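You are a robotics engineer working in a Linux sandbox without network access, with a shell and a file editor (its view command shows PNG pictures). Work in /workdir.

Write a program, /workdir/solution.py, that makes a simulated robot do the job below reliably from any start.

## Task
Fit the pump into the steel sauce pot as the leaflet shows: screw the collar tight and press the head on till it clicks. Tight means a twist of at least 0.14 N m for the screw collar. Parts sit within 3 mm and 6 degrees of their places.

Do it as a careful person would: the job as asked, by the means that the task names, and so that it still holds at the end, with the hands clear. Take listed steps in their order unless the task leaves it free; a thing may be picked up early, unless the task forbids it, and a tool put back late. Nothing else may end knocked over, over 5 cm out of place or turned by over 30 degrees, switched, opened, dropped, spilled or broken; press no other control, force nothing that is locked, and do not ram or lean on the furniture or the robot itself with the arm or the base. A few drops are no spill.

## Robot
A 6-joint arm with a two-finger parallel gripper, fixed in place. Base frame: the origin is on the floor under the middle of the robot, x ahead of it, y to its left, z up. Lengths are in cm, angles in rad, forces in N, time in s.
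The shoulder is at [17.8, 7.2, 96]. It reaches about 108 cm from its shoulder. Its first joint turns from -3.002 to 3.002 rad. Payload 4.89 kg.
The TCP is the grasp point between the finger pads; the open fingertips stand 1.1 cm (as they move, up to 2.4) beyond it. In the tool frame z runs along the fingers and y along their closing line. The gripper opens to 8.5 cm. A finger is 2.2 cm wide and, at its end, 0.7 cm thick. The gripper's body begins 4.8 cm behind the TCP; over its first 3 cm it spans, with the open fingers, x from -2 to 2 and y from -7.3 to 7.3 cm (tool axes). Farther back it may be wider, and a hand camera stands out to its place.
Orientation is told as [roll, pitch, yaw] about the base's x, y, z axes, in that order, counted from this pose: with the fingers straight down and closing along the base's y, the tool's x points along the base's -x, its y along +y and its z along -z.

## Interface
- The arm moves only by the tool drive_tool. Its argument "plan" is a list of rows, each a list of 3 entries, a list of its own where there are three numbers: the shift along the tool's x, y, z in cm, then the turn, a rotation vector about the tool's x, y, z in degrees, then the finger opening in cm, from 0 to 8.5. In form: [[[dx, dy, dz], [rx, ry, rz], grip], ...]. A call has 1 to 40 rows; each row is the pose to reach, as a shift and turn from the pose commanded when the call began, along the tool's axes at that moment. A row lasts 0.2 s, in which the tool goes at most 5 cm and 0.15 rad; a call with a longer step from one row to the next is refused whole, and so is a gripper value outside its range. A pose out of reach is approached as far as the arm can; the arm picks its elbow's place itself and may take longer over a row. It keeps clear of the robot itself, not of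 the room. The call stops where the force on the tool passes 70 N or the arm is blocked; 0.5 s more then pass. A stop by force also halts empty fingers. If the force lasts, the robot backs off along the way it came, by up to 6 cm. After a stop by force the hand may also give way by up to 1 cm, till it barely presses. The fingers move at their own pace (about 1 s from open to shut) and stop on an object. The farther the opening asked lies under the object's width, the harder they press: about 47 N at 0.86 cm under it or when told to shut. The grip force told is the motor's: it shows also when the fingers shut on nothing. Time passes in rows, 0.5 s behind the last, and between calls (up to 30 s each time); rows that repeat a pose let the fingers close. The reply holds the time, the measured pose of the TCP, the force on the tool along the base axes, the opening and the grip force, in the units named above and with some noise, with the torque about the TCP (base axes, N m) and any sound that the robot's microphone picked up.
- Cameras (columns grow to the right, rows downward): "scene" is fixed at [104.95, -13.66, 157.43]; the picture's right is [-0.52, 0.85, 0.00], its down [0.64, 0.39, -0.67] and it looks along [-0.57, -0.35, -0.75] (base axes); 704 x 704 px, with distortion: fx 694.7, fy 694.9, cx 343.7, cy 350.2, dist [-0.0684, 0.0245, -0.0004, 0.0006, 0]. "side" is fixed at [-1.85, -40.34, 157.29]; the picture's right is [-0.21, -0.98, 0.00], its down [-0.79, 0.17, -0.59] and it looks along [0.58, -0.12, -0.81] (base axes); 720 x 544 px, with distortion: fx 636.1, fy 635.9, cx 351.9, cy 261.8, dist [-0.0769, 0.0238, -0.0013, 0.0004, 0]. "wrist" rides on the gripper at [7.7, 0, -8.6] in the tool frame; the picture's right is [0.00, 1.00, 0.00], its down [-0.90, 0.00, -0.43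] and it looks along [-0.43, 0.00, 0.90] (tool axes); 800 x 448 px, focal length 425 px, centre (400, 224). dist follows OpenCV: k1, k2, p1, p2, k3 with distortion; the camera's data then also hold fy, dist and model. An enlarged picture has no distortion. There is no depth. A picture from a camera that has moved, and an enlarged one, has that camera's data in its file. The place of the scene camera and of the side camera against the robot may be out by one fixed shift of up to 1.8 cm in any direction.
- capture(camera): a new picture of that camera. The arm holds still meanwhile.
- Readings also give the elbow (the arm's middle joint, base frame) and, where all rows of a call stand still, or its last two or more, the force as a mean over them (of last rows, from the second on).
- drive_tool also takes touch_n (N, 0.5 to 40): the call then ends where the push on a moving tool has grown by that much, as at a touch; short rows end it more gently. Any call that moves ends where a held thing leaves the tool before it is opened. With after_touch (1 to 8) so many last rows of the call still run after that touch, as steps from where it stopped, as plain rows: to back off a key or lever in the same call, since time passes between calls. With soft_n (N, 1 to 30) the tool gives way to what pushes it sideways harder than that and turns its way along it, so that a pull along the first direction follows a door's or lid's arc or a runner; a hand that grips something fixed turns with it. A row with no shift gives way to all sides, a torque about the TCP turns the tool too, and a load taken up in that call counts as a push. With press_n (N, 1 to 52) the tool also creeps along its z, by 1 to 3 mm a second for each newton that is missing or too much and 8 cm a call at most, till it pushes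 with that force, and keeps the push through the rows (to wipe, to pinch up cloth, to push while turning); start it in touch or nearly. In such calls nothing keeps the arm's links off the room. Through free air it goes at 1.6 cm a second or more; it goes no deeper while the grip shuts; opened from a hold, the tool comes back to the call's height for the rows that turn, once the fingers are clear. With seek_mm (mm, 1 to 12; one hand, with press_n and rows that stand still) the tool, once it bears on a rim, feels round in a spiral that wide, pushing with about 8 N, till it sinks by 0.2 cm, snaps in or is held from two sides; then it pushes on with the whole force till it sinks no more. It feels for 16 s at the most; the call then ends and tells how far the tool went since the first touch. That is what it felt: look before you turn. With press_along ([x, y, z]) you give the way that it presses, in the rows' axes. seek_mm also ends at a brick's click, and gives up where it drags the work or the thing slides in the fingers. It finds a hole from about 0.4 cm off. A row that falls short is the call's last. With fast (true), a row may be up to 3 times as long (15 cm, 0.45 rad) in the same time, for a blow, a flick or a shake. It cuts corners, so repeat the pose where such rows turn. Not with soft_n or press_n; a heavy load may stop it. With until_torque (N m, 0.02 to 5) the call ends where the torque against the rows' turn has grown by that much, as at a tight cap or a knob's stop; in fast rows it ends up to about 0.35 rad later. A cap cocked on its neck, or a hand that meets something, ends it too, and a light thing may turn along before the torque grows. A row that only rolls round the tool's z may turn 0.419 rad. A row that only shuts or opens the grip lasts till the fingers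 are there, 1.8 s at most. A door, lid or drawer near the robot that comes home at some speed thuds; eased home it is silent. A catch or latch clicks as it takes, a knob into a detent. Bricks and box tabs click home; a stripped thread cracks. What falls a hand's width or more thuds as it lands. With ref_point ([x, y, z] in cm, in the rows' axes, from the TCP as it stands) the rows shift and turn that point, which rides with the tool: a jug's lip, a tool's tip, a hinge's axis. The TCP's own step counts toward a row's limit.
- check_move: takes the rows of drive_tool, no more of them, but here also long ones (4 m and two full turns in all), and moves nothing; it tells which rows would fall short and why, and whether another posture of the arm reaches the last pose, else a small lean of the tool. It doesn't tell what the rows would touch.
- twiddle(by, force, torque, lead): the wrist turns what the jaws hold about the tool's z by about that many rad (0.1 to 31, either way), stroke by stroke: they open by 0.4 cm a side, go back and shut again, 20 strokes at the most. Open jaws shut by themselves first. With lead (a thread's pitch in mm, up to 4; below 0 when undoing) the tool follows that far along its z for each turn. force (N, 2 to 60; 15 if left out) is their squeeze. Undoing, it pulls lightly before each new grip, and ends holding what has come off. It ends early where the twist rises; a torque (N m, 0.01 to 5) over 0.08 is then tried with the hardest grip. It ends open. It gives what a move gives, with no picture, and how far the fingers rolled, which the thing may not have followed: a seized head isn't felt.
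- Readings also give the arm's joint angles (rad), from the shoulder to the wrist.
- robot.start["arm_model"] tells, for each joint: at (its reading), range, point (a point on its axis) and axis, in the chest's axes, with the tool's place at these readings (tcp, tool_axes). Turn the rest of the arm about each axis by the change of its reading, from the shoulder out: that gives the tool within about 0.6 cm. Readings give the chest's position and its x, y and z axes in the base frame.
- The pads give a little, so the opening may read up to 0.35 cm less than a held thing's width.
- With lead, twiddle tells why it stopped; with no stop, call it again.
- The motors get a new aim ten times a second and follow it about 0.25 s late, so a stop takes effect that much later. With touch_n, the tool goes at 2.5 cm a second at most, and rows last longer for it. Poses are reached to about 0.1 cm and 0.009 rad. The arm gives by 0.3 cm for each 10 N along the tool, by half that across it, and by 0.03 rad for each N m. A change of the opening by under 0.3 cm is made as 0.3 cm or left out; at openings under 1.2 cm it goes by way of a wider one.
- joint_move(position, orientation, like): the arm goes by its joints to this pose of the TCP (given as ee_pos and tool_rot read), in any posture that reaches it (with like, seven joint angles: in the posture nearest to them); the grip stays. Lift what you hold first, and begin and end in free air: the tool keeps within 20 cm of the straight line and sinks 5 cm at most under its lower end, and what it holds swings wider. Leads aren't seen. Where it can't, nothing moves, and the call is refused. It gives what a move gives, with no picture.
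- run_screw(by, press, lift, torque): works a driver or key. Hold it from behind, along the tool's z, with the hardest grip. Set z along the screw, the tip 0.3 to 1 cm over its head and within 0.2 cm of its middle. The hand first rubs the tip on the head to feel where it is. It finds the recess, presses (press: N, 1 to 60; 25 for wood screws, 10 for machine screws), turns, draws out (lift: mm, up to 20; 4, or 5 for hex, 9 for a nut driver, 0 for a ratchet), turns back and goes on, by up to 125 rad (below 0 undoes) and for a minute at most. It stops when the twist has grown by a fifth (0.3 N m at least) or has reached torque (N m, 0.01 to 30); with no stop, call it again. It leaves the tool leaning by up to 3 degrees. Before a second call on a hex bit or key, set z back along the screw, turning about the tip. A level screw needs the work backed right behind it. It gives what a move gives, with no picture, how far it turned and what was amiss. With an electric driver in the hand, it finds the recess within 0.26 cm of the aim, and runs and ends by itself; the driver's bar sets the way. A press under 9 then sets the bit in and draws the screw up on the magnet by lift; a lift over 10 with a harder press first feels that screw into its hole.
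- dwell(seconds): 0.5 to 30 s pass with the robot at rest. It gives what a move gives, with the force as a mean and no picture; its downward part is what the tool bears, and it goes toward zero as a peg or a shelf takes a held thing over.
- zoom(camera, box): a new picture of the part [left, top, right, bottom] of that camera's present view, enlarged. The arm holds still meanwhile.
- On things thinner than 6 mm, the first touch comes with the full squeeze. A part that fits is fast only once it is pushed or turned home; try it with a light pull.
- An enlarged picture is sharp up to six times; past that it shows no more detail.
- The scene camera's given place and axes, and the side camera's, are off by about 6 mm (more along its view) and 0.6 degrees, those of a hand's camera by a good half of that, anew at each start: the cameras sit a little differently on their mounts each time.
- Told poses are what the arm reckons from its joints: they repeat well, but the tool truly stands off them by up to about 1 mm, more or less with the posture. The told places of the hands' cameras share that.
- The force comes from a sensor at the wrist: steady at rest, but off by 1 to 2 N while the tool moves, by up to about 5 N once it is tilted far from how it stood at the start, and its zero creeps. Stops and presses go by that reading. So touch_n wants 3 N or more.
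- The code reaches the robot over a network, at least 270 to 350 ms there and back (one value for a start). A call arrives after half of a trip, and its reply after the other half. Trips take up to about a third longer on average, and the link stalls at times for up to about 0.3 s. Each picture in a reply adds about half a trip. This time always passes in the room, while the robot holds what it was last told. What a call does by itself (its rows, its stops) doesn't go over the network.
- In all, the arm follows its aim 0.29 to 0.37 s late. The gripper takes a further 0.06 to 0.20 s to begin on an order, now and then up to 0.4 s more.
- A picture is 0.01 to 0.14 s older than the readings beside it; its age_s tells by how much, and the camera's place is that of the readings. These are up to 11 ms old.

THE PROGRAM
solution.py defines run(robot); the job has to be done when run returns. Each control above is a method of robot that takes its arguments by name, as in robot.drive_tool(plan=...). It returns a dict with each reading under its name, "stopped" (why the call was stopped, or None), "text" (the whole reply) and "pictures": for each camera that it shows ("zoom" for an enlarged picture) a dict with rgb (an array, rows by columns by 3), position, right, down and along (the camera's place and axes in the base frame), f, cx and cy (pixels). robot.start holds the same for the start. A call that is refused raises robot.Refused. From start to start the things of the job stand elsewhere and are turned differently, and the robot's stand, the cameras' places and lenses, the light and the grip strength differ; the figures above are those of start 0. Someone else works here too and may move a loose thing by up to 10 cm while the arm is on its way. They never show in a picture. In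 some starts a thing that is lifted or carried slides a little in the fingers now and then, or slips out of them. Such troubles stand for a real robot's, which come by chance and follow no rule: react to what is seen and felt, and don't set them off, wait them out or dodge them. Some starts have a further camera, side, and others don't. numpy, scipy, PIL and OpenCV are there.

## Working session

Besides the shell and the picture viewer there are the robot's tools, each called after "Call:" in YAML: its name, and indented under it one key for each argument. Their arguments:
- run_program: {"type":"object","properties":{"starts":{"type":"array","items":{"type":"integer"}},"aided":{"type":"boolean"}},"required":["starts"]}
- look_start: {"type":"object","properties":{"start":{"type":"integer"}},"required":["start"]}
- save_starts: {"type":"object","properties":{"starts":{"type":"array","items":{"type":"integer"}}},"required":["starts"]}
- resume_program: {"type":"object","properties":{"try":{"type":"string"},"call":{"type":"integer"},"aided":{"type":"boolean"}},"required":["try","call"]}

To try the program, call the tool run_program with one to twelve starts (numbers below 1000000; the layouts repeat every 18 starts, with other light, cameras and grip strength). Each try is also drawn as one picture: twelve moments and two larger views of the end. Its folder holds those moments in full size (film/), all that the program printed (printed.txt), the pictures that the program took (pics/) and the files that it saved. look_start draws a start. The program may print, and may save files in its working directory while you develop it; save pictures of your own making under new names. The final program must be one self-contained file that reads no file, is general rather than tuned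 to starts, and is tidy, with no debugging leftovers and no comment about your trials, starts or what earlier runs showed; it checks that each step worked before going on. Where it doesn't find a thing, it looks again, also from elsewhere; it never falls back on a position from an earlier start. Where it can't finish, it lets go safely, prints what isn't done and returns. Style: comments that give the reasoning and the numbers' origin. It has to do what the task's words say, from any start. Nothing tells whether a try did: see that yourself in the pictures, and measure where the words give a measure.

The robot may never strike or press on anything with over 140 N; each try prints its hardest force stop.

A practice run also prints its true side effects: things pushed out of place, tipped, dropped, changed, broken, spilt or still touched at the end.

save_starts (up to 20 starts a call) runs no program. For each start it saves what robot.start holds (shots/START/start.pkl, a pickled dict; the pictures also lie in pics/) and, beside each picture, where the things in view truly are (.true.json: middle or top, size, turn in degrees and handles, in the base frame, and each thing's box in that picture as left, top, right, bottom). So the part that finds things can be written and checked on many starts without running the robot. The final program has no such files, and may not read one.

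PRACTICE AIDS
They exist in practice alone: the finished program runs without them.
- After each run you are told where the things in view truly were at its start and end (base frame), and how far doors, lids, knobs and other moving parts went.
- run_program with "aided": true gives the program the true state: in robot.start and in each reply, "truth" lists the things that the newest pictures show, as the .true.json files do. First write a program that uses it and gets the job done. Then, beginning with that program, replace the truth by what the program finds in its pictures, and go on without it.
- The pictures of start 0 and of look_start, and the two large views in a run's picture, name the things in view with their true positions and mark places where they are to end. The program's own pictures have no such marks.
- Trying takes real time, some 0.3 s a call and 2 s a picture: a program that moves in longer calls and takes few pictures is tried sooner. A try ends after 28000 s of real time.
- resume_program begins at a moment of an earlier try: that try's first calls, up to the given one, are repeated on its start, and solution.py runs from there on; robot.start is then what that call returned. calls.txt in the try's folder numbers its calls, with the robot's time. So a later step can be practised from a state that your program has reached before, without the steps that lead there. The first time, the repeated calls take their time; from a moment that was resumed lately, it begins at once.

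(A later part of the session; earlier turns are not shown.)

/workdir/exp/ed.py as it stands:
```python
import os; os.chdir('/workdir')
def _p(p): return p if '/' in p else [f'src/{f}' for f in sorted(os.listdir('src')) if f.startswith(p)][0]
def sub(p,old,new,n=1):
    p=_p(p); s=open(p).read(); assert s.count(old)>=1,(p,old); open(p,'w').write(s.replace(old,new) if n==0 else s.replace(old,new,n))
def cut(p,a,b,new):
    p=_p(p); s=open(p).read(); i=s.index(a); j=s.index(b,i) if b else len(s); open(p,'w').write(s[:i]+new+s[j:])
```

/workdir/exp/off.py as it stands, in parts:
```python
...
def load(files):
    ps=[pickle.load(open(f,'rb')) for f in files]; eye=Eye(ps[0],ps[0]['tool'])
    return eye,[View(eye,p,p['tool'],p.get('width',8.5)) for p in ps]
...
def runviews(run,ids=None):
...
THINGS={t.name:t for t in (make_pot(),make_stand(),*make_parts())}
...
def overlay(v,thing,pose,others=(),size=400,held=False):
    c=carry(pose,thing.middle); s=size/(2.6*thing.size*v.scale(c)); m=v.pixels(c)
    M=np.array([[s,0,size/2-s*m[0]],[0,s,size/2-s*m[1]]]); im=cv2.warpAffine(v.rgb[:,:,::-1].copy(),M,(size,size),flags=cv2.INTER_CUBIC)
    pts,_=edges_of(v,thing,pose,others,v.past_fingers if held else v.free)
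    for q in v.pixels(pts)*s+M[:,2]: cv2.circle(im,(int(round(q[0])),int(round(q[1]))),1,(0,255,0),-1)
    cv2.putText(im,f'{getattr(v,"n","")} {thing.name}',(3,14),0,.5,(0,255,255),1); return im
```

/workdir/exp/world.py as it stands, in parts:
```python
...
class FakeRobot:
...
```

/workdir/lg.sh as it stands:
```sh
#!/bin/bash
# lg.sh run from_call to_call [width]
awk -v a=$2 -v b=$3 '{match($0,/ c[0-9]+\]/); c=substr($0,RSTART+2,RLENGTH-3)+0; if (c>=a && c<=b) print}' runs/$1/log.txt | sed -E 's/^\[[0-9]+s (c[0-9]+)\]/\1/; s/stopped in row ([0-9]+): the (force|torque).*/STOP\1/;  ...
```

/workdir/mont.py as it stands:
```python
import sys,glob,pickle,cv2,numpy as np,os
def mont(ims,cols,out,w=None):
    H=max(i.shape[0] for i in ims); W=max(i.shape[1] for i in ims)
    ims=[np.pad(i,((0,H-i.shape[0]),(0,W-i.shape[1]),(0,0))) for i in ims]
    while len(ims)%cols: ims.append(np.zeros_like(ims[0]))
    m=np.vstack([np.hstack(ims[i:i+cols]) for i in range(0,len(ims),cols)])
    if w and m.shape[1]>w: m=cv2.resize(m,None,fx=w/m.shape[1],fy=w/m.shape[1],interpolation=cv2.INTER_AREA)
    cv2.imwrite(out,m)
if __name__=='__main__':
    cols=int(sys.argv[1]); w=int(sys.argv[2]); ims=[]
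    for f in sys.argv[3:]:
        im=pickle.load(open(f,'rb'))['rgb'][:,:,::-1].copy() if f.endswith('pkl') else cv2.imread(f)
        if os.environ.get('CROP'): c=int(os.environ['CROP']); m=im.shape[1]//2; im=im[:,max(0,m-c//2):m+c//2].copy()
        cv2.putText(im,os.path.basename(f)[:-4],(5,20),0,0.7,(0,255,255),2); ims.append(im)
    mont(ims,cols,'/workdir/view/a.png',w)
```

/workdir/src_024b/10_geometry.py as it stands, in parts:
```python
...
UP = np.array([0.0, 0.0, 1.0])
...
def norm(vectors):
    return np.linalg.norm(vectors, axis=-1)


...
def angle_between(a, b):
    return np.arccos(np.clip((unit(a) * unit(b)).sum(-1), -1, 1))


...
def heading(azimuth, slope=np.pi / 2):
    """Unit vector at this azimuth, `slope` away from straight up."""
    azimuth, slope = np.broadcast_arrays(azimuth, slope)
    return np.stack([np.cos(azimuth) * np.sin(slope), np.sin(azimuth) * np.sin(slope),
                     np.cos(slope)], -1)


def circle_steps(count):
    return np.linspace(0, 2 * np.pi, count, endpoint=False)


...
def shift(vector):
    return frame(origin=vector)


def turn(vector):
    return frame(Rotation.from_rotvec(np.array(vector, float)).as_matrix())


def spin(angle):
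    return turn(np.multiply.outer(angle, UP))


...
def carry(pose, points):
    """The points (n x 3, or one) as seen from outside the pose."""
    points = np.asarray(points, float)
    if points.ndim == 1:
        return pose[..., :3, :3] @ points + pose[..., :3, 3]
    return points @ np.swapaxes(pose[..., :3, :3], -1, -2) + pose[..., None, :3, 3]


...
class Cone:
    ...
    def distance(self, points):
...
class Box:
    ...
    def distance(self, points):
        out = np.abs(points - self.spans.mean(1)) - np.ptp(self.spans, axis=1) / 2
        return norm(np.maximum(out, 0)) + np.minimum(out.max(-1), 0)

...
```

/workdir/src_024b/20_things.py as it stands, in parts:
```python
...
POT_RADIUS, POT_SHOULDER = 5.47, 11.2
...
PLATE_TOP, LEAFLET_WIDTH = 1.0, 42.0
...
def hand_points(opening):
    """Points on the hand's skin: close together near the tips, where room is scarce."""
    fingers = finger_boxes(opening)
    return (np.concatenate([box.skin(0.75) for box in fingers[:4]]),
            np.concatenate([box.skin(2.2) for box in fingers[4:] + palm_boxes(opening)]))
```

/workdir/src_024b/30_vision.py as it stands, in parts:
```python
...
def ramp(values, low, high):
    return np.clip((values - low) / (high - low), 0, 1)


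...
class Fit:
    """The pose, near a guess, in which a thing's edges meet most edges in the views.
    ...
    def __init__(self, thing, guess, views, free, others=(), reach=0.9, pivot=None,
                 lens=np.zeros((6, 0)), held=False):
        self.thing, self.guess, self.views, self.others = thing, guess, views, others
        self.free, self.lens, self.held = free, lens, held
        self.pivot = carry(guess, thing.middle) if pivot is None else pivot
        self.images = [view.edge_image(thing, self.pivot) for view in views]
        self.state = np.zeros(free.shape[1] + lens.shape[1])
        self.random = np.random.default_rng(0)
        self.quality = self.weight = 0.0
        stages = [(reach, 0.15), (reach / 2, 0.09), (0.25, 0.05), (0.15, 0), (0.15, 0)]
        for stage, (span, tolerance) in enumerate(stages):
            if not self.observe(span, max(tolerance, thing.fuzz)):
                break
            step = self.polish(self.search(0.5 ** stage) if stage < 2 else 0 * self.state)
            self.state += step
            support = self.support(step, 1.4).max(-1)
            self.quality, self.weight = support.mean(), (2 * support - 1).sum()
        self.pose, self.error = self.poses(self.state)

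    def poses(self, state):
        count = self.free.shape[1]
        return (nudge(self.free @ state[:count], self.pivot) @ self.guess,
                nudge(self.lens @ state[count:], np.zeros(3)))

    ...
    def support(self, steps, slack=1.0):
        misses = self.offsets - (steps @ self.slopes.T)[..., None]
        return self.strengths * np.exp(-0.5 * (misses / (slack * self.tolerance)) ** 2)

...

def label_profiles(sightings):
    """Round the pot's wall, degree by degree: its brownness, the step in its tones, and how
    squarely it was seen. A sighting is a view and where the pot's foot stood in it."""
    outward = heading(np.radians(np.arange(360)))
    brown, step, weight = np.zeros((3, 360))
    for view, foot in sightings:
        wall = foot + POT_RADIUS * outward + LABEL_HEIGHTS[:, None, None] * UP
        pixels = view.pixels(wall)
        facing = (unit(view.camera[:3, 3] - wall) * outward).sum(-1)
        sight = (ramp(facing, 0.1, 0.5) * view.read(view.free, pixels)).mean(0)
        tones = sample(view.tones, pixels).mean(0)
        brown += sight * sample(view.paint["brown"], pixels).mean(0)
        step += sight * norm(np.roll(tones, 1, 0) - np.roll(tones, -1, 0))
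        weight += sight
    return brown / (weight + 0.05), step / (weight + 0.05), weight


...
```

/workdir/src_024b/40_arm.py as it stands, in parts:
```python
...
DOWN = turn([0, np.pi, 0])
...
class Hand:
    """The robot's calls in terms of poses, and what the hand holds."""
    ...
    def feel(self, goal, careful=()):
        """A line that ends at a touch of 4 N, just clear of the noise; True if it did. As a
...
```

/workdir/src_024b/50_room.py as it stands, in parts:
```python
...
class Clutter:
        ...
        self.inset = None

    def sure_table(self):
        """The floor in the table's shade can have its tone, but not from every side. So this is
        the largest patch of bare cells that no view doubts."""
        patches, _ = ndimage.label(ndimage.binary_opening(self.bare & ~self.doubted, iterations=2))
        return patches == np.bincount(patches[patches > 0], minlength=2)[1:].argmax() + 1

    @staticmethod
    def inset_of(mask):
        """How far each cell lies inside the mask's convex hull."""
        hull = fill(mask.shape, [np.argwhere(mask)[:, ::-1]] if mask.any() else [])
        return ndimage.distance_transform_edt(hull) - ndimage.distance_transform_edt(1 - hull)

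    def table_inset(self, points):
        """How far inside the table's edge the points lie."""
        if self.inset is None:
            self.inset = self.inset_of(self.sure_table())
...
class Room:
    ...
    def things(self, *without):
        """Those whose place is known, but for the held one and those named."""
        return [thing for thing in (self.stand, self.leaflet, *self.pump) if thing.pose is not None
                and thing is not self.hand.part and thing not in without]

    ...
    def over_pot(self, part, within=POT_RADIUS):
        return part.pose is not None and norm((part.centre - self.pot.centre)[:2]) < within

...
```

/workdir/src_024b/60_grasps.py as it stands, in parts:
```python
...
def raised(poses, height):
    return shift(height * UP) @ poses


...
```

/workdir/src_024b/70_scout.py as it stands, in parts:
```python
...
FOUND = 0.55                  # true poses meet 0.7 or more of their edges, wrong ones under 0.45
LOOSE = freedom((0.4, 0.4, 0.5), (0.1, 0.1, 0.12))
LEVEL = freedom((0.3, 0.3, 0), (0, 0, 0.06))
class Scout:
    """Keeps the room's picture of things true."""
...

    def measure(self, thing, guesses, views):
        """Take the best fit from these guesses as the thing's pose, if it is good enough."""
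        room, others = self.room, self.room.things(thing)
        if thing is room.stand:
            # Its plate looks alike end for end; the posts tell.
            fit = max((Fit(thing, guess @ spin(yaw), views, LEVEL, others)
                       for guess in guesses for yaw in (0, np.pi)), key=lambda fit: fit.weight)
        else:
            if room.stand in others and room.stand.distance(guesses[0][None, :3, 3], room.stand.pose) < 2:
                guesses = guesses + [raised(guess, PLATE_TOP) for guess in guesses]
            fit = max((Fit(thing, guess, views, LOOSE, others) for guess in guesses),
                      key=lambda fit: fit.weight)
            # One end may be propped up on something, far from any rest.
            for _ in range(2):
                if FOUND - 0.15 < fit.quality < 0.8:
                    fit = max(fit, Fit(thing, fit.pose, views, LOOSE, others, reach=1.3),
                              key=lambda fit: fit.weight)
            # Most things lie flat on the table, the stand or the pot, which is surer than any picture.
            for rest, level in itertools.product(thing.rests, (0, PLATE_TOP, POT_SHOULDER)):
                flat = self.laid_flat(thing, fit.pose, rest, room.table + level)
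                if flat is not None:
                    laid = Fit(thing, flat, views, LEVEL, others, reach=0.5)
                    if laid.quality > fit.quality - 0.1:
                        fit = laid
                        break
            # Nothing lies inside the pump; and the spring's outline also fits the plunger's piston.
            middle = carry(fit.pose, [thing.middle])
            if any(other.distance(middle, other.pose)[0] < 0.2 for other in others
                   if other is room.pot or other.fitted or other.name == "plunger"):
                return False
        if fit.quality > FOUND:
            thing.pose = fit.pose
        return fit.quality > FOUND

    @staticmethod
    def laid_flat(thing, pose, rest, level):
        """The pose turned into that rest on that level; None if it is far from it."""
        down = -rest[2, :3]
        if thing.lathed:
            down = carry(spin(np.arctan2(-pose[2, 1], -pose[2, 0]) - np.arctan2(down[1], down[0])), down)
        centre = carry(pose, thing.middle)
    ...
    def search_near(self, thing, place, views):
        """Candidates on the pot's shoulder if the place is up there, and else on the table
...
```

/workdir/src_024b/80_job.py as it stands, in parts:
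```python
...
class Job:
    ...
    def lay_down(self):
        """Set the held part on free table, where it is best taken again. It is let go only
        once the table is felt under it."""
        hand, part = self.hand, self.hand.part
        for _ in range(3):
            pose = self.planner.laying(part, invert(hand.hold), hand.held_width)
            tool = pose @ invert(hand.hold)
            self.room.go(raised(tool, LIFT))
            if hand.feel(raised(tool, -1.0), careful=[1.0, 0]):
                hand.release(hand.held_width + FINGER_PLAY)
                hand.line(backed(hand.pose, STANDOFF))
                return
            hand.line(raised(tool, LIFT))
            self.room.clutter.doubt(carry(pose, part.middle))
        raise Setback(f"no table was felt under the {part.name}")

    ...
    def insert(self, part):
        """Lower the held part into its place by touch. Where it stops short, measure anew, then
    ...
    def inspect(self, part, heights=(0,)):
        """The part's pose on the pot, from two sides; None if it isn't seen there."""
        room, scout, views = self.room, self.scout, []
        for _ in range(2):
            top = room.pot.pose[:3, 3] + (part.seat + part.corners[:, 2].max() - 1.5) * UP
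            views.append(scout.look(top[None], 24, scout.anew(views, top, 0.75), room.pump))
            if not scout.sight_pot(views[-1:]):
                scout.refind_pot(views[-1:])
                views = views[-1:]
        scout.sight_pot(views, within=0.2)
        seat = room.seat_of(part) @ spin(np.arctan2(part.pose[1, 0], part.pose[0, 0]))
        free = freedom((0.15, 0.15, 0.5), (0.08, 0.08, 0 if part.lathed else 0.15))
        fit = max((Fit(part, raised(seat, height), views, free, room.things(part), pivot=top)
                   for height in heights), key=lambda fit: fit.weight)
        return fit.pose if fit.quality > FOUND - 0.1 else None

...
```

```bash
cd /workdir && cat src/00_header.py src/20_things.py; grep -n "^def \|^class \|    def " src/10_geometry.py
```

```text
"""Fits the pump into the sauce pot in the leaflet's order: barrel, spring, plunger, collar, head.

Everything is found and measured with the wrist camera, by laying each thing's known shape
onto the pictures. Each part is set in by touch and then looked at before the next is fetched.
Lengths are in cm, angles in rad, forces in N.
"""

# --------------------------------------------------------------------------------------
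# The things. Sizes (cm) are measured from their outlines in enlarged pictures. Each has
# its origin in the middle of its lower end and its z up, as in the finished pump.
# --------------------------------------------------------------------------------------

NECK_TOP, NECK_BORE = 12.6, 1.45
POT_RADIUS, POT_SHOULDER = 5.47, 11.2
BARREL_LENGTH, BARREL_TOP = 11.2, NECK_TOP + 1.6
PLUNGER_LENGTH, STEM_TOP = 6.55, NECK_TOP + 5.78
PLATE_TOP, LEAFLET_WIDTH = 1.0, 42.0
LABEL_HALF_ANGLE, LABEL_HEIGHTS = 44, np.linspace(4.4, 8.5, 14)     # degrees; cm over the table


class Thing:
    """pieces: convex solids. rims: (radius, height, side) of circles that show as edges
    from above (side 1) or below (-1). rests: the directions, in its own frame, that can
    point down when it lies still. middle: the centre of its outline. fuzz: by how much its
    seen edges stray from that outline."""

    def __init__(self, name, pieces, middle, rests, rims=(), lathed=True, fuzz=0.035):
        self.name, self.pieces, self.rims, self.lathed = name, pieces, rims, lathed
        self.fuzz = fuzz
        self.middle = np.array(middle, float)
        self.corners = np.concatenate([piece.corners for piece in pieces])
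        self.size = norm(self.corners - self.middle).max()
        self.colours = sorted({piece.colour for piece in pieces})
        self.rests = [self.resting(down) for down in rests]
        self.pose, self.fitted = None, False

    def resting(self, down):
        """Its pose on the plane z = 0, with its middle over the origin."""
        pose = aligning(unit(down), -UP) @ shift(-self.middle)
        return shift(-UP * carry(pose, self.corners)[:, 2].min()) @ pose

    def hulls(self, pose, colour=None):
        return [carry(pose, piece.corners) for piece in self.pieces
                if colour in (None, piece.colour)]

    def distance(self, points, pose):
        local = carry(invert(pose), points)
        return np.min([piece.distance(local) for piece in self.pieces], 0)

    def landmarks(self, pose):
        """A few points spread over it, to aim the camera at."""
        return carry(pose, [self.middle] + [piece.corners.mean(0) for piece in self.pieces])

    @property
    def centre(self):
        return carry(self.pose, self.middle)


class Part(Thing):
    """A pump part. On its way down into the pot, its origin passes these heights over the
    table: entry, where its lower end reaches what is there; narrows, where the fit gets
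    close; landing, where it comes to bear (None if it has to be let fall); seat, at the end.
    grips: (radius, bottom, top, reach) of each straight stretch that the pads may take;
    they must not go down the part farther than `reach`. most_lean: how far the hand may
    lean (degrees) while it fits the part. perches: ways to set it down, told like the rests,
    from which it settles by itself. leads: poses in which the last survey may have seen it."""

    def __init__(self, name, pieces, middle, rests, grips, entry, narrows, landing, seat,
                 most_lean=55, perches=(), **more):
        super().__init__(name, pieces, middle, rests, **more)
        self.entry, self.narrows, self.landing, self.seat = entry, narrows, landing, seat
        self.grips, self.most_lean = grips, np.radians(most_lean)
        self.perches = [self.resting(down) for down in perches]
        self.skin = np.concatenate([piece.skin(0.5) for piece in pieces])
        self.leads = []


def lying(tilt, azimuth=0.0):
    """The down direction of a part whose axis is tilted so far from upright (degrees)."""
    return heading(np.radians(azimuth), np.radians(180 - tilt))


def make_pot():
    pieces = lathe("steel", (0, 5.98), (1.7, 5.98), (1.7, POT_RADIUS), (10.9, POT_RADIUS),
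                   (POT_SHOULDER, 5.18), (POT_SHOULDER, 1.9), (NECK_TOP, 1.9))
    rims = [(POT_RADIUS, 10.9, 1), (5.18, POT_SHOULDER, 1), (NECK_BORE, NECK_TOP, 1)]
    return Thing("pot", pieces, (0, 0, 6.3), [-UP], rims)


def make_stand():
    """The green drying stand is no part of the pump, but parts lie on it and beside it."""
    posts = [(-4.75, 1.4, 2.2), (-0.2, 0.5, 2.3), (4.95, 0.9, 4.5)]
    pieces = [Box("green", (-7.5, 7.5), (-4, 4), (0, PLATE_TOP))]
    for x, radius, top in posts:
        pieces += lathe("green", (PLATE_TOP, radius), (top, radius), at=(x, 0))
    return Thing("stand", pieces, (0, 0, 0.5), [-UP], lathed=False)


def make_leaflet():
    """It stands close behind the pot and leans back on a strut. Its origin is at its front."""
    wedge = Prism("white", LEAFLET_WIDTH, [(0, 0), (19.3, 0), (14.1, 26.5)])
    return Thing("leaflet", [wedge], (0, 10, 10), [-UP], lathed=False, fuzz=0.12)


def make_parts():
    """The five parts in the leaflet's order. The seats follow from the sizes: the flange
    lies on the neck, the spring on the barrel's floor, the plunger on the spring."""
    barrel = Part(
        "barrel",
        lathe("white", (0, 0.4), (4, 0.4), (4.8, 1.26), (9.6, 1.26), (9.6, 1.74),
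              (9.9, 1.74), (9.9, 1.26), (BARREL_LENGTH, 1.26)),
        (0, 0, 6.5), [lying(84.4)],
        [(1.26, 9.9, BARREL_LENGTH, 10.12), (1.26, 4.8, 9.6, 5.5), (0.4, 0, 4, 0.3)],
        entry=NECK_TOP, narrows=[NECK_TOP - 4.7], landing=NECK_TOP - 9.6, seat=NECK_TOP - 9.6,
        rims=[(1.03, BARREL_LENGTH, 1)])
    spring = Part(
        "spring", lathe("wire", (0.06, 0.76), (3.54, 0.76)),
        (0, 0, 1.8), [-UP, lying(90)], [(0.78, 0, 3.6, 1.9), (0.78, 0, 3.6, 1.3)],
        entry=BARREL_TOP, narrows=[BARREL_TOP], landing=None, seat=NECK_TOP - 4.4, fuzz=0.08)
    plunger = Part(
        "plunger",
        lathe("red", (0, 0.75), (0.15, 0.89), (1.8, 0.89))
        + lathe("white", (1.8, 0.495), (PLUNGER_LENGTH, 0.495)),
        (0, 0, 2.6), [-UP, lying(94.8)], [(0.5, 1.8, 6.5, 4.0), (0.9, 0.15, 1.8, 0.3)],
        entry=BARREL_TOP, narrows=[BARREL_TOP], landing=NECK_TOP - 0.8, seat=NECK_TOP - 0.8)
    # The collar's hole meets the stem 3 cm after its skirt has; the thread is 0.6 cm deep.
    collar = Part(
        "collar", lathe("brown", (0, 2.45), (3.1, 2.45), (3.35, 2.24)),
        (0, 0, 1.7), [-UP, lying(90), UP], [(2.45, 0, 3.1, 1.2)],
        entry=STEM_TOP, narrows=[STEM_TOP - 3.0, NECK_TOP + 0.1], landing=NECK_TOP - 0.7,
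        seat=NECK_TOP - 1.3, rims=[(0.57, 3.35, 1), (1.93, 0, -1)])
    spout = [Cone("brown", (1, 0, 1.95), 0.37, (5, 0, 1.84), 0.37),
             Cone("brown", (5, 0, 1.84), 0.37, (6.15, 0, 0.41), 0.37)]
    # The head is pressed on, which wants an upright hand. The shallow grips, one on each side
    # of the spout, are for standing it up again when it lies on its side or on its cap.
    head = Part(
        "head",
        lathe("brown", (0, 1.24), (2.4, 1.24), (2.4, 1.88), (2.9, 1.88), (3.1, 1.67)) + spout,
        (0.7, 0, 1.9), [-UP, lying(75, 81), lying(75, -81), UP],
        [(1.88, 2.35, 2.95, 1.35), (1.88, 2.35, 2.95, 1.75), (1.24, 0, 1.5, 0.1)],
        entry=STEM_TOP, narrows=[], landing=STEM_TOP - 0.13, seat=STEM_TOP - 0.93,
        most_lean=13, perches=[lying(90, 90), lying(90, -90)], lathed=False)
    return barrel, spring, plunger, collar, head


# --------------------------------------------------------------------------------------
# The hand's shape, in the tool frame: the data sheet's figures, completed from pictures.
# --------------------------------------------------------------------------------------

OPEN = 8.5
PAD_HALF_WIDTH, PAD_LENGTH, PAD_THICKNESS = 1.1, 3.75, 0.7


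def fingertip(opening):
    """How far the tips stand beyond the TCP: they swing on 5.9 cm links (1.1 to 2.4 cm)."""
    return np.sqrt(5.9 ** 2 - (opening / 2 - 0.47) ** 2) - 3.45


def finger_boxes(opening):
    """Pad, the link behind it and the knuckle, for both fingers."""
    tip, inner = fingertip(opening), opening / 2
    root, outer = tip - PAD_LENGTH, inner + PAD_THICKNESS
    sizes = [(PAD_HALF_WIDTH, (inner, outer), (root, tip)),
             (0.75, (outer, outer + 0.65), (root, tip - 0.62)),
             (1.45, (inner, inner + 3.2), (root - 1.95, root))]
    return [Box(None, (-half, half), np.multiply(side, y), z)
            for half, y, z in sizes for side in (1, -1)]


def palm_boxes(opening):
    """Linkage, housing, camera and the bracket opposite the camera."""
    span = max(6.2, opening / 2 + 3.1)
    return [Box(None, (-2, 2), (-span, span), (-9, -4.8)),
            Box(None, (-3.6, 3.6), (-4, 4), (-17, -9)),
            Box(None, (3.6, 9.8), (-2.5, 2.5), (-11.5, -8.2)),
            Box(None, (-5.4, -3), (-2.5, 2.5), (-12, -8.3))]


@functools.lru_cache(maxsize=None)
def hand_points(opening):
    """Points on the hand's skin: close together near the tips, where room is scarce."""
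    fingers = finger_boxes(opening)
    return (np.concatenate([box.skin(0.75) for box in fingers[:4]]),
            np.concatenate([box.skin(2.2) for box in fingers[4:] + palm_boxes(opening)]))

17:def norm(vectors):
21:def unit(vectors):
26:def angle_between(a, b):
30:def wrap(angle):
34:def heading(azimuth, slope=np.pi / 2):
41:def circle_steps(count):
45:def frame(rotation=np.eye(3), origin=(0, 0, 0)):
52:def frame_of_axes(y, z, origin):
57:def shift(vector):
61:def turn(vector):
65:def spin(angle):
69:def turn_of(pose):
73:def invert(pose):
77:def carry(pose, points):
85:def nudge(step, pivot):
90:def aligning(start, end):
98:def ring(radius, height, count=48):
102:class Cone:
105:    def __init__(self, colour, start, start_radius, end, end_radius):
111:    def rings(self, count, points_each):
116:    def skin(self, spacing):
120:    def distance(self, points):
130:class Box:
131:    def __init__(self, colour, x, y, z):
135:    def distance(self, points):
139:    def skin(self, spacing):
146:class Prism:
149:    def __init__(self, colour, length, section):
159:    def distance(self, points):
164:def lathe(colour, *profile, at=(0, 0)):
```

```bash
cd /workdir && cat exp/show.py exp/off.py; python exp/show.py 026_start136 2 1000 96 97 && cp view/a.png /tmp/a1.png; python exp/show.py 026_start137 2 1000 51 52 && cp view/a.png /tmp/a2.png; python - <<'E'
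import cv2,numpy as np
cv2.imwrite('/workdir/view/a.png',np.vstack([cv2.imread('/tmp/a1.png'),cv2.imread('/tmp/a2.png')]))
E
./lg.sh 026_start135 226 300 | grep -E "collar|drive" | grep -v find | cut -c1-170 | tail -42
```

```text
from off import *
# show.py run cols width ids...
run=sys.argv[1]; ids=list(map(int,sys.argv[4:])); out=[]
for n in ids:
    p=pickle.load(open(f'/workdir/runs/{run}/v{n:03d}.pkl','rb')); im=cv2.imdecode(p['rgb'],1)[:,:,::-1].copy(); cv2.putText(im,str(n),(5,25),0,.9,(0,255,255),2); out.append(im)
mont(out,int(sys.argv[2]),'/workdir/view/a.png',int(sys.argv[3]))
import sys,glob,pickle,time,os
sys.path.insert(0,'/workdir')
for f in sorted(glob.glob('/workdir/src/[1-7]*.py')): exec(compile(open(f).read(),f,'exec'))
from mont import mont
np.set_printoptions(precision=2,suppress=True,linewidth=200,legacy='1.25')
TRUTH=pickle.load(open('/workdir/truth18.pkl','rb'))
def load(files):
    ps=[pickle.load(open(f,'rb')) for f in files]; eye=Eye(ps[0],ps[0]['tool'])
    return eye,[View(eye,p,p['tool'],p.get('width',8.5)) for p in ps]
def survey(L):
    eye,views=load(sorted(glob.glob(f'/workdir/runs/01[01]_start{36+L}/*survey.pkl'))); eye.learn_table(views); return eye,views
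def draw(view,things,im=None,col=(0,255,0)):
    im=view.rgb[:,:,::-1].copy() if im is None else im
    for t,p in things:
        m=view.mask(t.hulls(p)); cs,_=cv2.findContours(m,cv2.RETR_EXTERNAL,cv2.CHAIN_APPROX_NONE); cv2.drawContours(im,cs,-1,col,1)
    return im
def true(L,name): return [v for k,v in TRUTH[L].items() if name in k][0]

def runviews(run,ids=None):
    st=pickle.load(open(f'/workdir/runs/{run}/state.pkl','rb')); V={}; eye=None
    for f in sorted(glob.glob(f'/workdir/runs/{run}/v*.pkl')):
        n=int(f[-7:-4])
        if eye is not None and ids is not None and n not in ids: continue
        p=pickle.load(open(f,'rb')); p['rgb']=cv2.imdecode(p['rgb'],1)
        if eye is None: eye=Eye(p,p['tool']); eye.error=st['error']; eye.table_tone=st['tone']
        V[n]=View(eye,p,p['tool'],p['width'],p['hidden']); V[n].n=n; V[n].truth=p['truth']
    return eye,V,st
THINGS={t.name:t for t in (make_pot(),make_stand(),*make_parts())}
def others_of(rec):
    import copy; out=[]
    for n,p in rec['others']: t=copy.copy(THINGS[n]); t.pose=p; out.append(t)
    return out
def overlay(v,thing,pose,others=(),size=400,held=False):
    c=carry(pose,thing.middle); s=size/(2.6*thing.size*v.scale(c)); m=v.pixels(c)
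    M=np.array([[s,0,size/2-s*m[0]],[0,s,size/2-s*m[1]]]); im=cv2.warpAffine(v.rgb[:,:,::-1].copy(),M,(size,size),flags=cv2.INTER_CUBIC)
    pts,_=edges_of(v,thing,pose,others,v.past_fingers if held else v.free)
    for q in v.pixels(pts)*s+M[:,2]: cv2.circle(im,(int(round(q[0])),int(round(q[1]))),1,(0,255,0),-1)
    cv2.putText(im,f'{getattr(v,"n","")} {thing.name}',(3,14),0,.5,(0,255,255),1); return im
c247 fit collar v[75, 76, 77, 78, 79] q0.74 w324 <[29.97 -64.52 74.02] tilt0.0 yaw3> moved [-0.05 0.22 0.] E [-0.13 -0.12 -0.] tilt 180 
c247 fit collar v[75, 76, 77, 78, 79] q0.79 w465 <[29.99 -64.46 77.37] tilt180.0 yaw-80> moved [-0.02 0.14 0.] E [-0.11 -0.06 -0.] tilt 180 
c247 fit collar v[75, 76, 77, 78, 79] q0.31 w-266 <[40.98 -63.52 76.47] tilt90.0 yaw-151> moved [0.35 -0.7 0.] E [12.34 1.69 0.77] tilt 180 
c247 fit collar v[75, 76, 77, 78, 79] q0.25 w-428 <[42.43 -61.86 74.02] tilt0.0 yaw2> moved [0.59 0.42 0.] E [12.33 2.54 -0.] tilt 180 
c247 fit collar v[75, 76, 77, 78, 79] q0.31 w-383 <[42.47 -61.77 77.37] tilt180.0 yaw-76> moved [0.49 0.37 0.] E [12.37 2.63 -0.] tilt 180 
c247 > examine collar <[29.99 -64.46 77.37] tilt180.0 yaw-80>
c251 fit collar v[80, 81] q0.68 w191 <[30.05 -64.48 77.32] tilt176.3 yaw-71> moved [0.02 0.12 -0.05] E [-0.04 0.03 -0.05] tilt 180 
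c251 fit collar v[80, 81] q0.73 w202 <[30.04 -64.45 74.33] tilt0.5 yaw2> moved [-0.01 -0.12 0.3] E [-0.06 -0.07 0.3] tilt 180 
c251 fit collar v[80, 81] q0.42 w-62 <[30.07 -66.13 75.47] tilt92.1 yaw-140> moved [-0.14 0.05 -1.06] E [-0.05 -0.06 -0.29] tilt 180 
c251 fit collar v[80, 81] q0.73 w205 <[30.03 -64.45 74.33] tilt0.6 yaw5> moved [-0. 0. -0.] E [-0.06 -0.07 0.3] tilt 180 
c251 fit collar v[80, 81] q0.73 w204 <[30.04 -64.44 74.33] tilt0.9 yaw6> moved [-0. -0. 0.] E [-0.06 -0.07 0.3] tilt 180 
c251 fit collar v[80, 81] q0.59 w83 <[30.08 -64.24 74.02] tilt0.0 yaw5> moved [0.05 0.23 0.] E [-0.02 0.16 -0.] tilt 180 
c251 > pick collar
c251 > take collar <[30.03 -64.45 74.33] tilt0.6 yaw94> <[-0.25 -0.43 3.31] tilt180.0 yaw-120> 4.90 1.30
c253 fit collar v[82] q0.73 w104 <[30.09 -64.42 74.33] tilt0.6 yaw94> moved [0.06 0.03 0.] E [-0.01 -0.04 0.3] tilt 180 
c256 drive 12 {'touch_n': 4.0} [30.53, -64.65, 77.57] F [0.8, 0.4, -0.2] Mz 0.02 w 6.24 q7 2.194 
c258 > insert collar
c258 > sight collar 1.40
c261 fit collar v[84] q0.68 w49 <[28.63 -62.94 98.34] tilt0.2 yaw148> moved [-0.05 -0.01 -0.07] E [-0.06 -0.04 0.32] tilt 180 
c261 fit collar v[84] q0.80 w84 <[28.65 -62.93 98.26] tilt5.9 yaw147> moved [-0.19 -0.08 -0.16] E [-0.19 -0.12 0.23] tilt 180 
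c265 drive 17 {'touch_n': 4.0} [26.03, -53.98, 92.15] F [0.1, 0.5, -0.1] Mz 0.03 w 4.88 q7 2.421 
c266 drive 20 {'touch_n': 4.0} [26.02, -53.97, 91.82] F [0.0, 0.8, 0.8] Mz 0.04 w 4.88 q7 2.421 STOP4
c267 > sight collar 1.40
c270 fit collar v[86] q0.78 w79 <[28.73 -62.93 98.3] tilt5.6 yaw148> moved [0.01 0. -0.02] E [-0.21 -0.1 0.17] tilt 179 
c270 fit collar v[86] q0.78 w78 <[28.7 -62.95 98.28] tilt3.8 yaw148> moved [0.02 0. -0.04] E [-0.21 -0.1 0.15] tilt 179 
c274 drive 17 {'touch_n': 4.0} [26.06, -54.03, 92.07] F [0.2, 0.5, -0.1] Mz 0.03 w 4.88 q7 2.423 
c275 drive 19 {'touch_n': 4.0} [26.05, -54.02, 91.81] F [0.1, 0.4, 0.7] Mz 0.03 w 4.88 q7 2.423 STOP3
c276 > sight collar 1.40
c279 fit collar v[88] q0.79 w81 <[28.68 -62.94 98.28] tilt5.6 yaw147> moved [-0.01 -0.01 0.] E [-0.16 -0.12 0.15] tilt 179 
c279 fit collar v[88] q0.79 w80 <[28.71 -62.93 98.29] tilt7.0 yaw147> moved [-0.02 -0.02 0.01] E [-0.17 -0.13 0.16] tilt 179 
c283 drive 17 {'touch_n': 4.0} [25.96, -53.92, 92.12] F [0.2, 0.5, 0.1] Mz 0.03 w 4.88 q7 2.421 
c284 drive 20 {'touch_n': 4.0} [25.95, -53.94, 91.81] F [0.6, 0.3, 0.7] Mz 0.04 w 4.88 q7 2.421 STOP3
c285 > sight collar 1.40
c288 fit collar v[90] q0.79 w81 <[28.76 -62.87 98.24] tilt5.8 yaw148> moved [-0.01 0.03 0.01] E [-0.19 -0.15 0.1] tilt 179 
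c288 fit collar v[90] q0.78 w79 <[28.74 -62.87 98.23] tilt4.6 yaw147> moved [0.01 0.04 0.] E [-0.17 -0.14 0.1] tilt 179 
c292 drive 17 {'touch_n': 4.0} [26.13, -54.04, 92.0] F [-0.4, 1.0, 0.2] Mz 0.03 w 4.88 q7 2.421 
c293 drive 19 {'touch_n': 4.0} [26.11, -54.02, 91.79] F [0.0, -0.2, 0.6] Mz 0.03 w 4.88 q7 2.421 STOP3
c294 > laying collar <[-0.45 -0.73 3.34] tilt174.0 yaw-120> 4.88
c296 drive 18 {'touch_n': 4.0} [23.69, -72.49, 77.68] F [-0.1, -0.3, 0.9] Mz 0.02 w 4.88 q7 2.187 STOP10
c298 !! Setback("the collar doesn't go in")
c300 > fit collar
c300 > examine collar <[22.96 -72.04 74.34] tilt0.0 yaw90>
```

View /workdir/view/a.png

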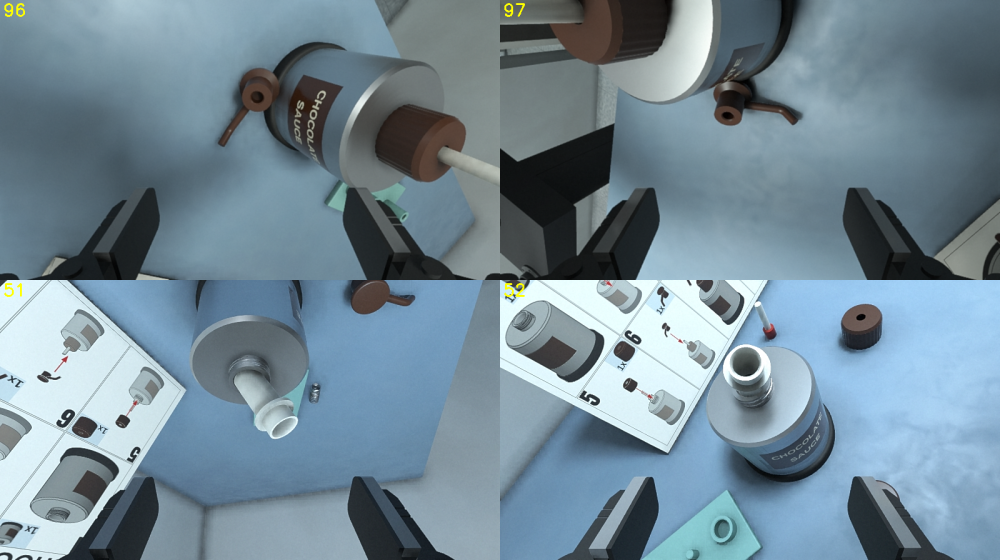

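```bash
cd /workdir/exp && cat > t30.py <<'E'
from off import *
out=[]
for run,ids in (('026_start135',[80,81,82]),):
    eye,V,st=runviews(run,ids); c=THINGS['collar']
    t=[x for x in V[ids[0]].truth if 'collar' in x['name']][0]; print(t)
    pose=shift(np.array(t['centre'])+[0,0,1.675])@DOWN
    out+=[overlay(V[i],c,pose,size=330) for i in ids]
mont(out,3,'/workdir/view/a.png',990)
E
python t30.py; cat world.py
```

```text
{'name': 'screw collar', 'centre': [30.1, -64.4, 75.7], 'size': [4.9, 4.9, 3.4], 'yaw': -55.0, 'tilt': 180, 'foot_top_z': [74.0, 77.4]}
from off import *
class FakeRobot:
    def __init__(s,start): s.start=start
def world(L):
    """Room of layout L with things placed from the survey pictures and snapped to the truth."""
    S=pickle.load(open(f'/workdir/shots/{L}/start.pkl','rb')); hand=Hand(FakeRobot(S)); room=Room(hand); sc=Scout(room,S)
    eye,views=survey(L); room.table=74.0
    f=f'/workdir/exp/cache{L}.pkl'
    if not os.path.exists(f):
        t=true(L,'pot'); room.pot.pose=shift([*t['centre'][:2],74.0]); sc.chart(views); hand.eye=eye
        on=lambda p: room.clutter.table_inset(p)>-2.5
        c=find(room.stand,views,74.0,on,room.things())[0][1]
        room.stand.pose=max((Fit(room.stand,g@spin(y),views,LEVEL) for g in c for y in (0,np.pi)),key=lambda f:f.weight).pose
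        for p in room.parts:
            t=true(L,p.name); ctr=np.array(t['centre']); mid=(p.corners.max(0)+p.corners.min(0))/2
            if p.name=='barrel' or t['tilt']>30:
                c=find(p,views,74.0,lambda q:norm(q-ctr)<5,room.things(room.stand))[0][1]
                c=[g for g in c if abs(g[2,2])<.5][0]; g=Fit(p,c,views,LOOSE).pose
                az=np.arctan2(g[1,2],g[0,2]); g=aligning(UP,heading(az,np.radians({84:84.4,95:94.8}.get(t['tilt'],t['tilt']))))
            else: g=spin(np.radians(t['yaw']-90) if 'yaw' in t else np.radians(t['turn']-90))
            g=shift(ctr-carry(g,mid))@g
            low=carry(g,p.corners)[:,2].min()
            if abs(low-74)<.15: g=raised(g,74-low)
            p.pose=g
        pickle.dump({t.name:t.pose for t in room.things()},open(f,'wb'))
    for k,v in pickle.load(open(f,'rb')).items():
        for t in (room.pot,room.stand,*room.parts):
            if t.name==k: t.pose=v
    sc.chart(views); f=Fit(room.leaflet, room.clutter.straight_foot(42, room.pot.pose[:3, 3]), views, freedom((1, 1, 0), (0, 0, 0.04)), room.things(), reach=2.5); room.leaflet.pose=f.pose
    sc.chart(views); sc.label=np.radians([v for k,v in true(L,'pot').items() if k in('yaw','turn')][0]-90)
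    hand.pose=views[-1].tool; hand.joints=hand.arm.joints(hand.pose)
    return room,sc,Planner(room),views
```

View /workdir/view/a.png

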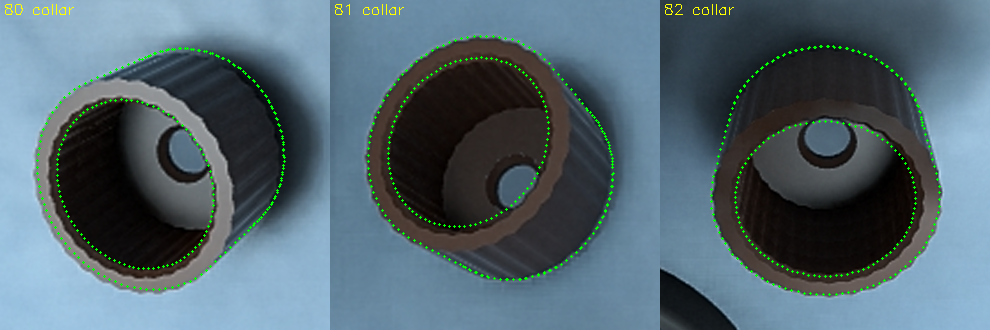

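```bash
cd /workdir/exp && cat > mkcases.py <<'E'
from off import *
cases=[]
for d in sorted(glob.glob('/workdir/runs/02[3-9]_start*')+glob.glob('/workdir/runs/03*_start*')):
    run=d.split('/')[-1]
    if not os.path.exists(d+'/state.pkl'): continue
    st=pickle.load(open(d+'/state.pkl','rb')); seen=set(); places={}
    for r in st['fits']:
        if r['free'].shape==LOOSE.shape and np.allclose(r['free'],LOOSE) and len(r['views'])==2 and (r['name'],*r['views']) not in seen:
            seen.add((r['name'],*r['views']))
            T=[[t for t in pickle.load(open(f'{d}/v{n:03d}.pkl','rb'))['truth'] or [] if r['name'] in t['name']] for n in r['views']]
            if not all(T): continue
            t=T[1][0]; key=(r['name'],*np.round(t['centre']).tolist()); places[key]=places.get(key,0)+1
            if norm(carry(r['guess'],THINGS[r['name']].middle)-t['centre'])<5 and places[key]<=2 and (t['tilt'] or len(cases)%3==0):
                cases.append(dict(run=run,name=r['name'],views=r['views'],others=r['others'],truth=t))
pickle.dump(cases,open('cases.pkl','wb'))
import collections
print(len(cases),sorted(collections.Counter((c['name'],c['truth']['tilt']) for c in cases).items()))
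E
python mkcases.py; cat > t31.py <<'E'
from off import *
cs=[c for c in pickle.load(open('cases.pkl','rb')) if c['name']=='collar' and c['truth']['tilt']==180][::3]
c0=THINGS['collar']; res=[]
for c in cs:
    eye,V,st=runviews(c['run'],c['views']); vs=[V[i] for i in c['views']]
    pose=shift(np.r_[c['truth']['centre'][:2],st['table']+3.35])@DOWN; row=[]
    for r in (1.93,1.98,2.03,2.08,2.13):
        c0.rims=[(0.57,3.35,1),(r,0,-1)]; row.append(Fit(c0,pose,vs,LEVEL).quality)
    res.append(row); print(c['run'],np.array(row))
E
python t31.py
```

```text
182 [(('barrel', 27), 2), (('barrel', 84), 77), (('barrel', 88), 3), (('barrel', 97), 3), (('collar', 0), 9), (('collar', 90), 4), (('collar', 180), 7), (('head', 0), 8), (('head', 77), 7), (('head', 149), 1), (('head', 180), 3), (('plunger', 0), 5), (('plunger', 95), 27), (('spring', 0), 12), (('spring', 90), 14)]
026_start135 [0.64 0.63 0.64 0.65 0.56]
026_start135 [0.67 0.64 0.64 0.64 0.57]
026_start138 [0.61 0.65 0.72 0.72 0.59]
```

```bash
cd /workdir/exp && cat > t31.py <<'E'
from off import *
cs=[c for c in pickle.load(open('cases.pkl','rb')) if c['name']=='collar' and c['truth']['tilt']==180][::3]
c0=THINGS['collar']; out=[]
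for c in cs:
    eye,V,st=runviews(c['run'],c['views']); vs=[V[i] for i in c['views']]
    pose=shift(np.r_[c['truth']['centre'][:2],st['table']+3.35])@DOWN
    c0.rims=[(2.45,0,-1)]; f=Fit(c0,pose,vs,LEVEL); print(f.quality,st['table'])
    c0.rims=[(2.05,0,-1),(2.45,0,-1)]
    out+=[overlay(v,c0,f.pose,size=330) for v in vs]
mont(out,3,'/workdir/view/a.png',990)
E
python t31.py
```

```text
0.7109352986750695 74.021620704019
0.729550167880383 74.021620704019
0.7813097184675827 73.99856285546815
```

View /workdir/view/a.png

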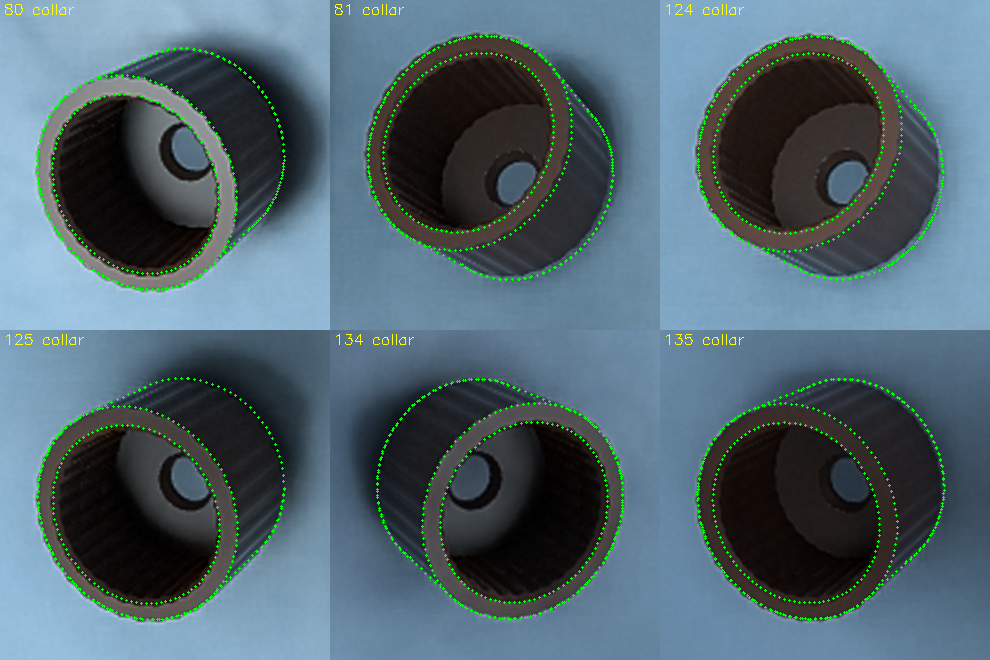

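```bash
cd /workdir/exp && cat > t32.py <<'E'
from world import *
import copy
cases=pickle.load(open('cases.pkl','rb')); part,of=int(sys.argv[1]),int(sys.argv[2]); names=sys.argv[3] if len(sys.argv)>3 else None
S=pickle.load(open('/workdir/shots/0/start.pkl','rb')); hand=Hand(FakeRobot(S)); room=Room(hand); sc=Scout(room,S)
T={t.name:t for t in (room.stand,room.leaflet,*room.pump)}; ok=n=0; Q=[]; t0=time.time()
for k,c in list(enumerate(cases))[part::of]:
    if names and c['name'] not in names: continue
    if c['name']=='barrel' and c['truth']['tilt']==84 and k%4>1: continue
    eye,V,st=runviews(c['run'],c['views']); vs=[V[i] for i in c['views']]; room.table=st['table']
    for t in T.values(): t.pose=None; t.fitted=False
    for nme,p in c['others']: T[nme].pose=p
    for t in room.parts: t.fitted=room.over_pot(t,1)
    p=T[c['name']]; ctr=np.array(c['truth']['centre']); t=time.time()
    found=sc.search_near(p,ctr,vs) or sc.search_near(p,ctr,vs[-1:])
    r=any(sc.measure(p,poses,vs) for _,poses in found[:2]); n+=1
    if r:
        err=norm(carry(p.pose,(p.corners.max(0)+p.corners.min(0))/2)-ctr); tilt=np.degrees(angle_between(p.pose[:3,2],UP))
        good=err<0.3 and min(abs(tilt-c['truth']['tilt']),abs(180-tilt-c['truth']['tilt']) if p.name=='spring' else 99)<7
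    if r and good: ok+=1
    else: print(k,c['run'],c['views'],c['name'],'tilt',c['truth']['tilt'],'z',ctr[2],f'WRONG err{err:.2f} tilt{tilt:.0f}' if r else f'missed found{len(found)}',f'{time.time()-t:.0f}s',flush=True)
print(ok,'of',n,f'{time.time()-t0:.0f}s')
E
(python t32.py 0 2 > /tmp/a.txt &) ; python t32.py 1 2 > /tmp/b.txt; sleep 20; cat /tmp/a.txt /tmp/b.txt
```

```text
146 026_start135 [102, 103] collar tilt 180 z 75.7 WRONG err0.35 tilt0 1s
150 026_start135 [138, 139] collar tilt 180 z 75.7 WRONG err0.26 tilt1 2s
164 026_start137 [53, 54] barrel tilt 27 z 86.8 missed found2 1s
170 026_start138 [123, 124] collar tilt 180 z 75.7 WRONG err0.20 tilt1 1s
71 of 75 65s
27 023_start109 [15, 16] collar tilt 0 z 75.7 WRONG err0.23 tilt9 1s
49 024_start114 [46, 47] spring tilt 90 z 74.8 WRONG err0.39 tilt90 1s
145 026_start135 [80, 81] collar tilt 180 z 75.7 WRONG err0.31 tilt1 2s
147 026_start135 [113, 114] collar tilt 180 z 75.7 WRONG err0.13 tilt0 1s
153 026_start135 [183, 184] head tilt 180 z 75.5 WRONG err0.31 tilt179 2s
161 026_start136 [96, 97] head tilt 149 z 75.4 WRONG err1.42 tilt42 1s
165 026_start137 [54, 55] barrel tilt 27 z 86.8 missed found2 1s
62 of 69 55s
```

```bash
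cd /workdir && python - <<'E'
import sys; sys.path.insert(0,'/workdir/exp')
from ed import *
sub('20','rims=[(0.57, 3.35, 1), (1.93, 0, -1)])','rims=[(0.57, 3.35, 1), (2.05, 0, -1), (2.45, 0, -1)], fuzz=0.05)')
sub('30','''        self.quality = self.weight = 0.0
        stages''','''        self.quality, self.count = 0.0, 0
        stages''')
sub('30','''            self.quality, self.weight = support.mean(), (2 * support - 1).sum()
        self.pose, self.error = self.poses(self.state)
''','''            self.quality, self.count = support.mean(), len(support)
        self.pose, self.error = self.poses(self.state)

    @property
    def weight(self):
        return self.count * (2 * self.quality - 1)
''')
sub('30','''            self.quality = self.weight = 0.0
            return False''','''            self.quality, self.count = 0.0, 0
            return False''')
sub('30','''def label_profiles(''','''def weightiest(fits):
    return max(fits, key=lambda fit: fit.weight)


def label_profiles(''')
cut('70','    def measure(self, thing, guesses, views):','    @staticmethod\n    def laid_flat','''    def measure(self, thing, guesses, views):
        """Take the best fit from these guesses as the thing's pose, if it is good enough."""
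        room = self.room
        if thing is room.stand:
            # Its plate looks alike end for end; the posts tell.
            fit = weightiest(Fit(thing, guess @ spin(yaw), views, LEVEL, room.things(thing))
                             for guess in guesses for yaw in (0, np.pi))
        else:
            middle = carry(guesses[0], thing.middle)
            if room.stand.pose is not None and room.stand.distance(middle[None], room.stand.pose) < 3:
                guesses = guesses + [raised(guess, PLATE_TOP) for guess in guesses]
            fit = weightiest(self.settled(thing, guess, views) for guess in guesses)
            if FOUND - 0.2 < fit.quality < FOUND + 0.1:
                # It may be propped up on something, far from any rest. With so many guesses
                # a chance fit is likelier, so these have to be better.
                tips = shift(middle) @ turn(0.5 * heading(circle_steps(6))) @ shift(-middle)
                propped = weightiest(self.settled(thing, tip @ guess, views)
                                     for guess in guesses[:4] for tip in tips)
                fit = propped if propped.quality > FOUND + 0.1 else fit
        if fit.quality > FOUND:
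            thing.pose = fit.pose
        return fit.quality > FOUND

    def settled(self, part, guess, views):
        """The fit of a loose part from one guess; it counts for less where the part can't lie so."""
        room, others = self.room, self.room.things(part)
        fit = Fit(part, guess, views, LOOSE, others)
        for _ in range(2):
            if FOUND - 0.15 < fit.quality < 0.8:
                fit = weightiest([fit, Fit(part, fit.pose, views, LOOSE, others, reach=1.3)])
        # Most parts lie flat on the table, the stand or the pot, which is surer than any picture.
        for rest, level in itertools.product(part.rests, (0, PLATE_TOP, POT_SHOULDER)):
            flat = self.laid_flat(part, fit.pose, rest, room.table + level)
            if flat is not None:
                laid = Fit(part, flat, views, LEVEL, others, reach=0.5)
                if laid.quality > fit.quality - 0.1:
                    fit = laid
                    break
        # It neither floats nor is sunk into the table.
        skin = carry(fit.pose, part.skin)
        height = skin[:, 2].min() - room.table
        fit.quality -= 0.3 * ramp(max(min(height, room.distance(skin, [part]).min()), -height), 0.15, 0.7)
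        # Nothing lies inside the pump; and the spring's outline also fits the plunger's piston.
        if any(other.distance(carry(fit.pose, [part.middle]), other.pose)[0] < 0.2 for other in others
               if other is room.pot or other.fitted or other.name == "plunger"):
            fit.quality = 0.0
        return fit

''')
cut('80','''        fit = max((Fit(part, raised(seat, height), views''','''        return fit.pose if fit.quality > FOUND - 0.1''','''        fit = weightiest(Fit(part, raised(seat, height), views, free, room.things(part), pivot=top)
                         for height in heights)
        if fit.quality < FOUND and not part.fitted:
            # It may stick askew where it enters: the barrel by its cone, the collar on the stem.
            entry = room.pot.pose[:3, 3] + part.entry * UP
            tips = shift(entry) @ turn(0.4 * heading(circle_steps(10))) @ shift(-entry)
            fit = weightiest([fit] + [Fit(part, tip @ raised(seat, height), views, free, room.things(part),
                                          pivot=entry) for tip in tips for height in (1.5, 4)])
''')
sub('80','''            if hand.feel(raised(tool, -1.0), careful=[1.0, 0]):''','''            # It may sit higher in the fingers than is thought; then they meet the table, at the latest.
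            lowest = carry(tool, hand_points(round(hand.held_width, 1))[0])[:, 2].min()
            depth = max(lowest - self.room.table + 0.5, 1.0)
            if hand.feel(raised(tool, -depth), careful=np.linspace(0, depth, 5)):''')
E
cd exp; (python t32.py 0 2 > /tmp/a.txt &) ; python t32.py 1 2 > /tmp/b.txt; sleep 20; cat /tmp/a.txt /tmp/b.txt
```

```text
164 026_start137 [53, 54] barrel tilt 27 z 86.8 missed found2 1s
74 of 75 100s
27 023_start109 [15, 16] collar tilt 0 z 75.7 missed found1 15s
49 024_start114 [46, 47] spring tilt 90 z 74.8 WRONG err0.39 tilt90 4s
153 026_start135 [183, 184] head tilt 180 z 75.5 WRONG err0.31 tilt179 3s
165 026_start137 [54, 55] barrel tilt 27 z 86.8 missed found2 0s
65 of 69 116s
```

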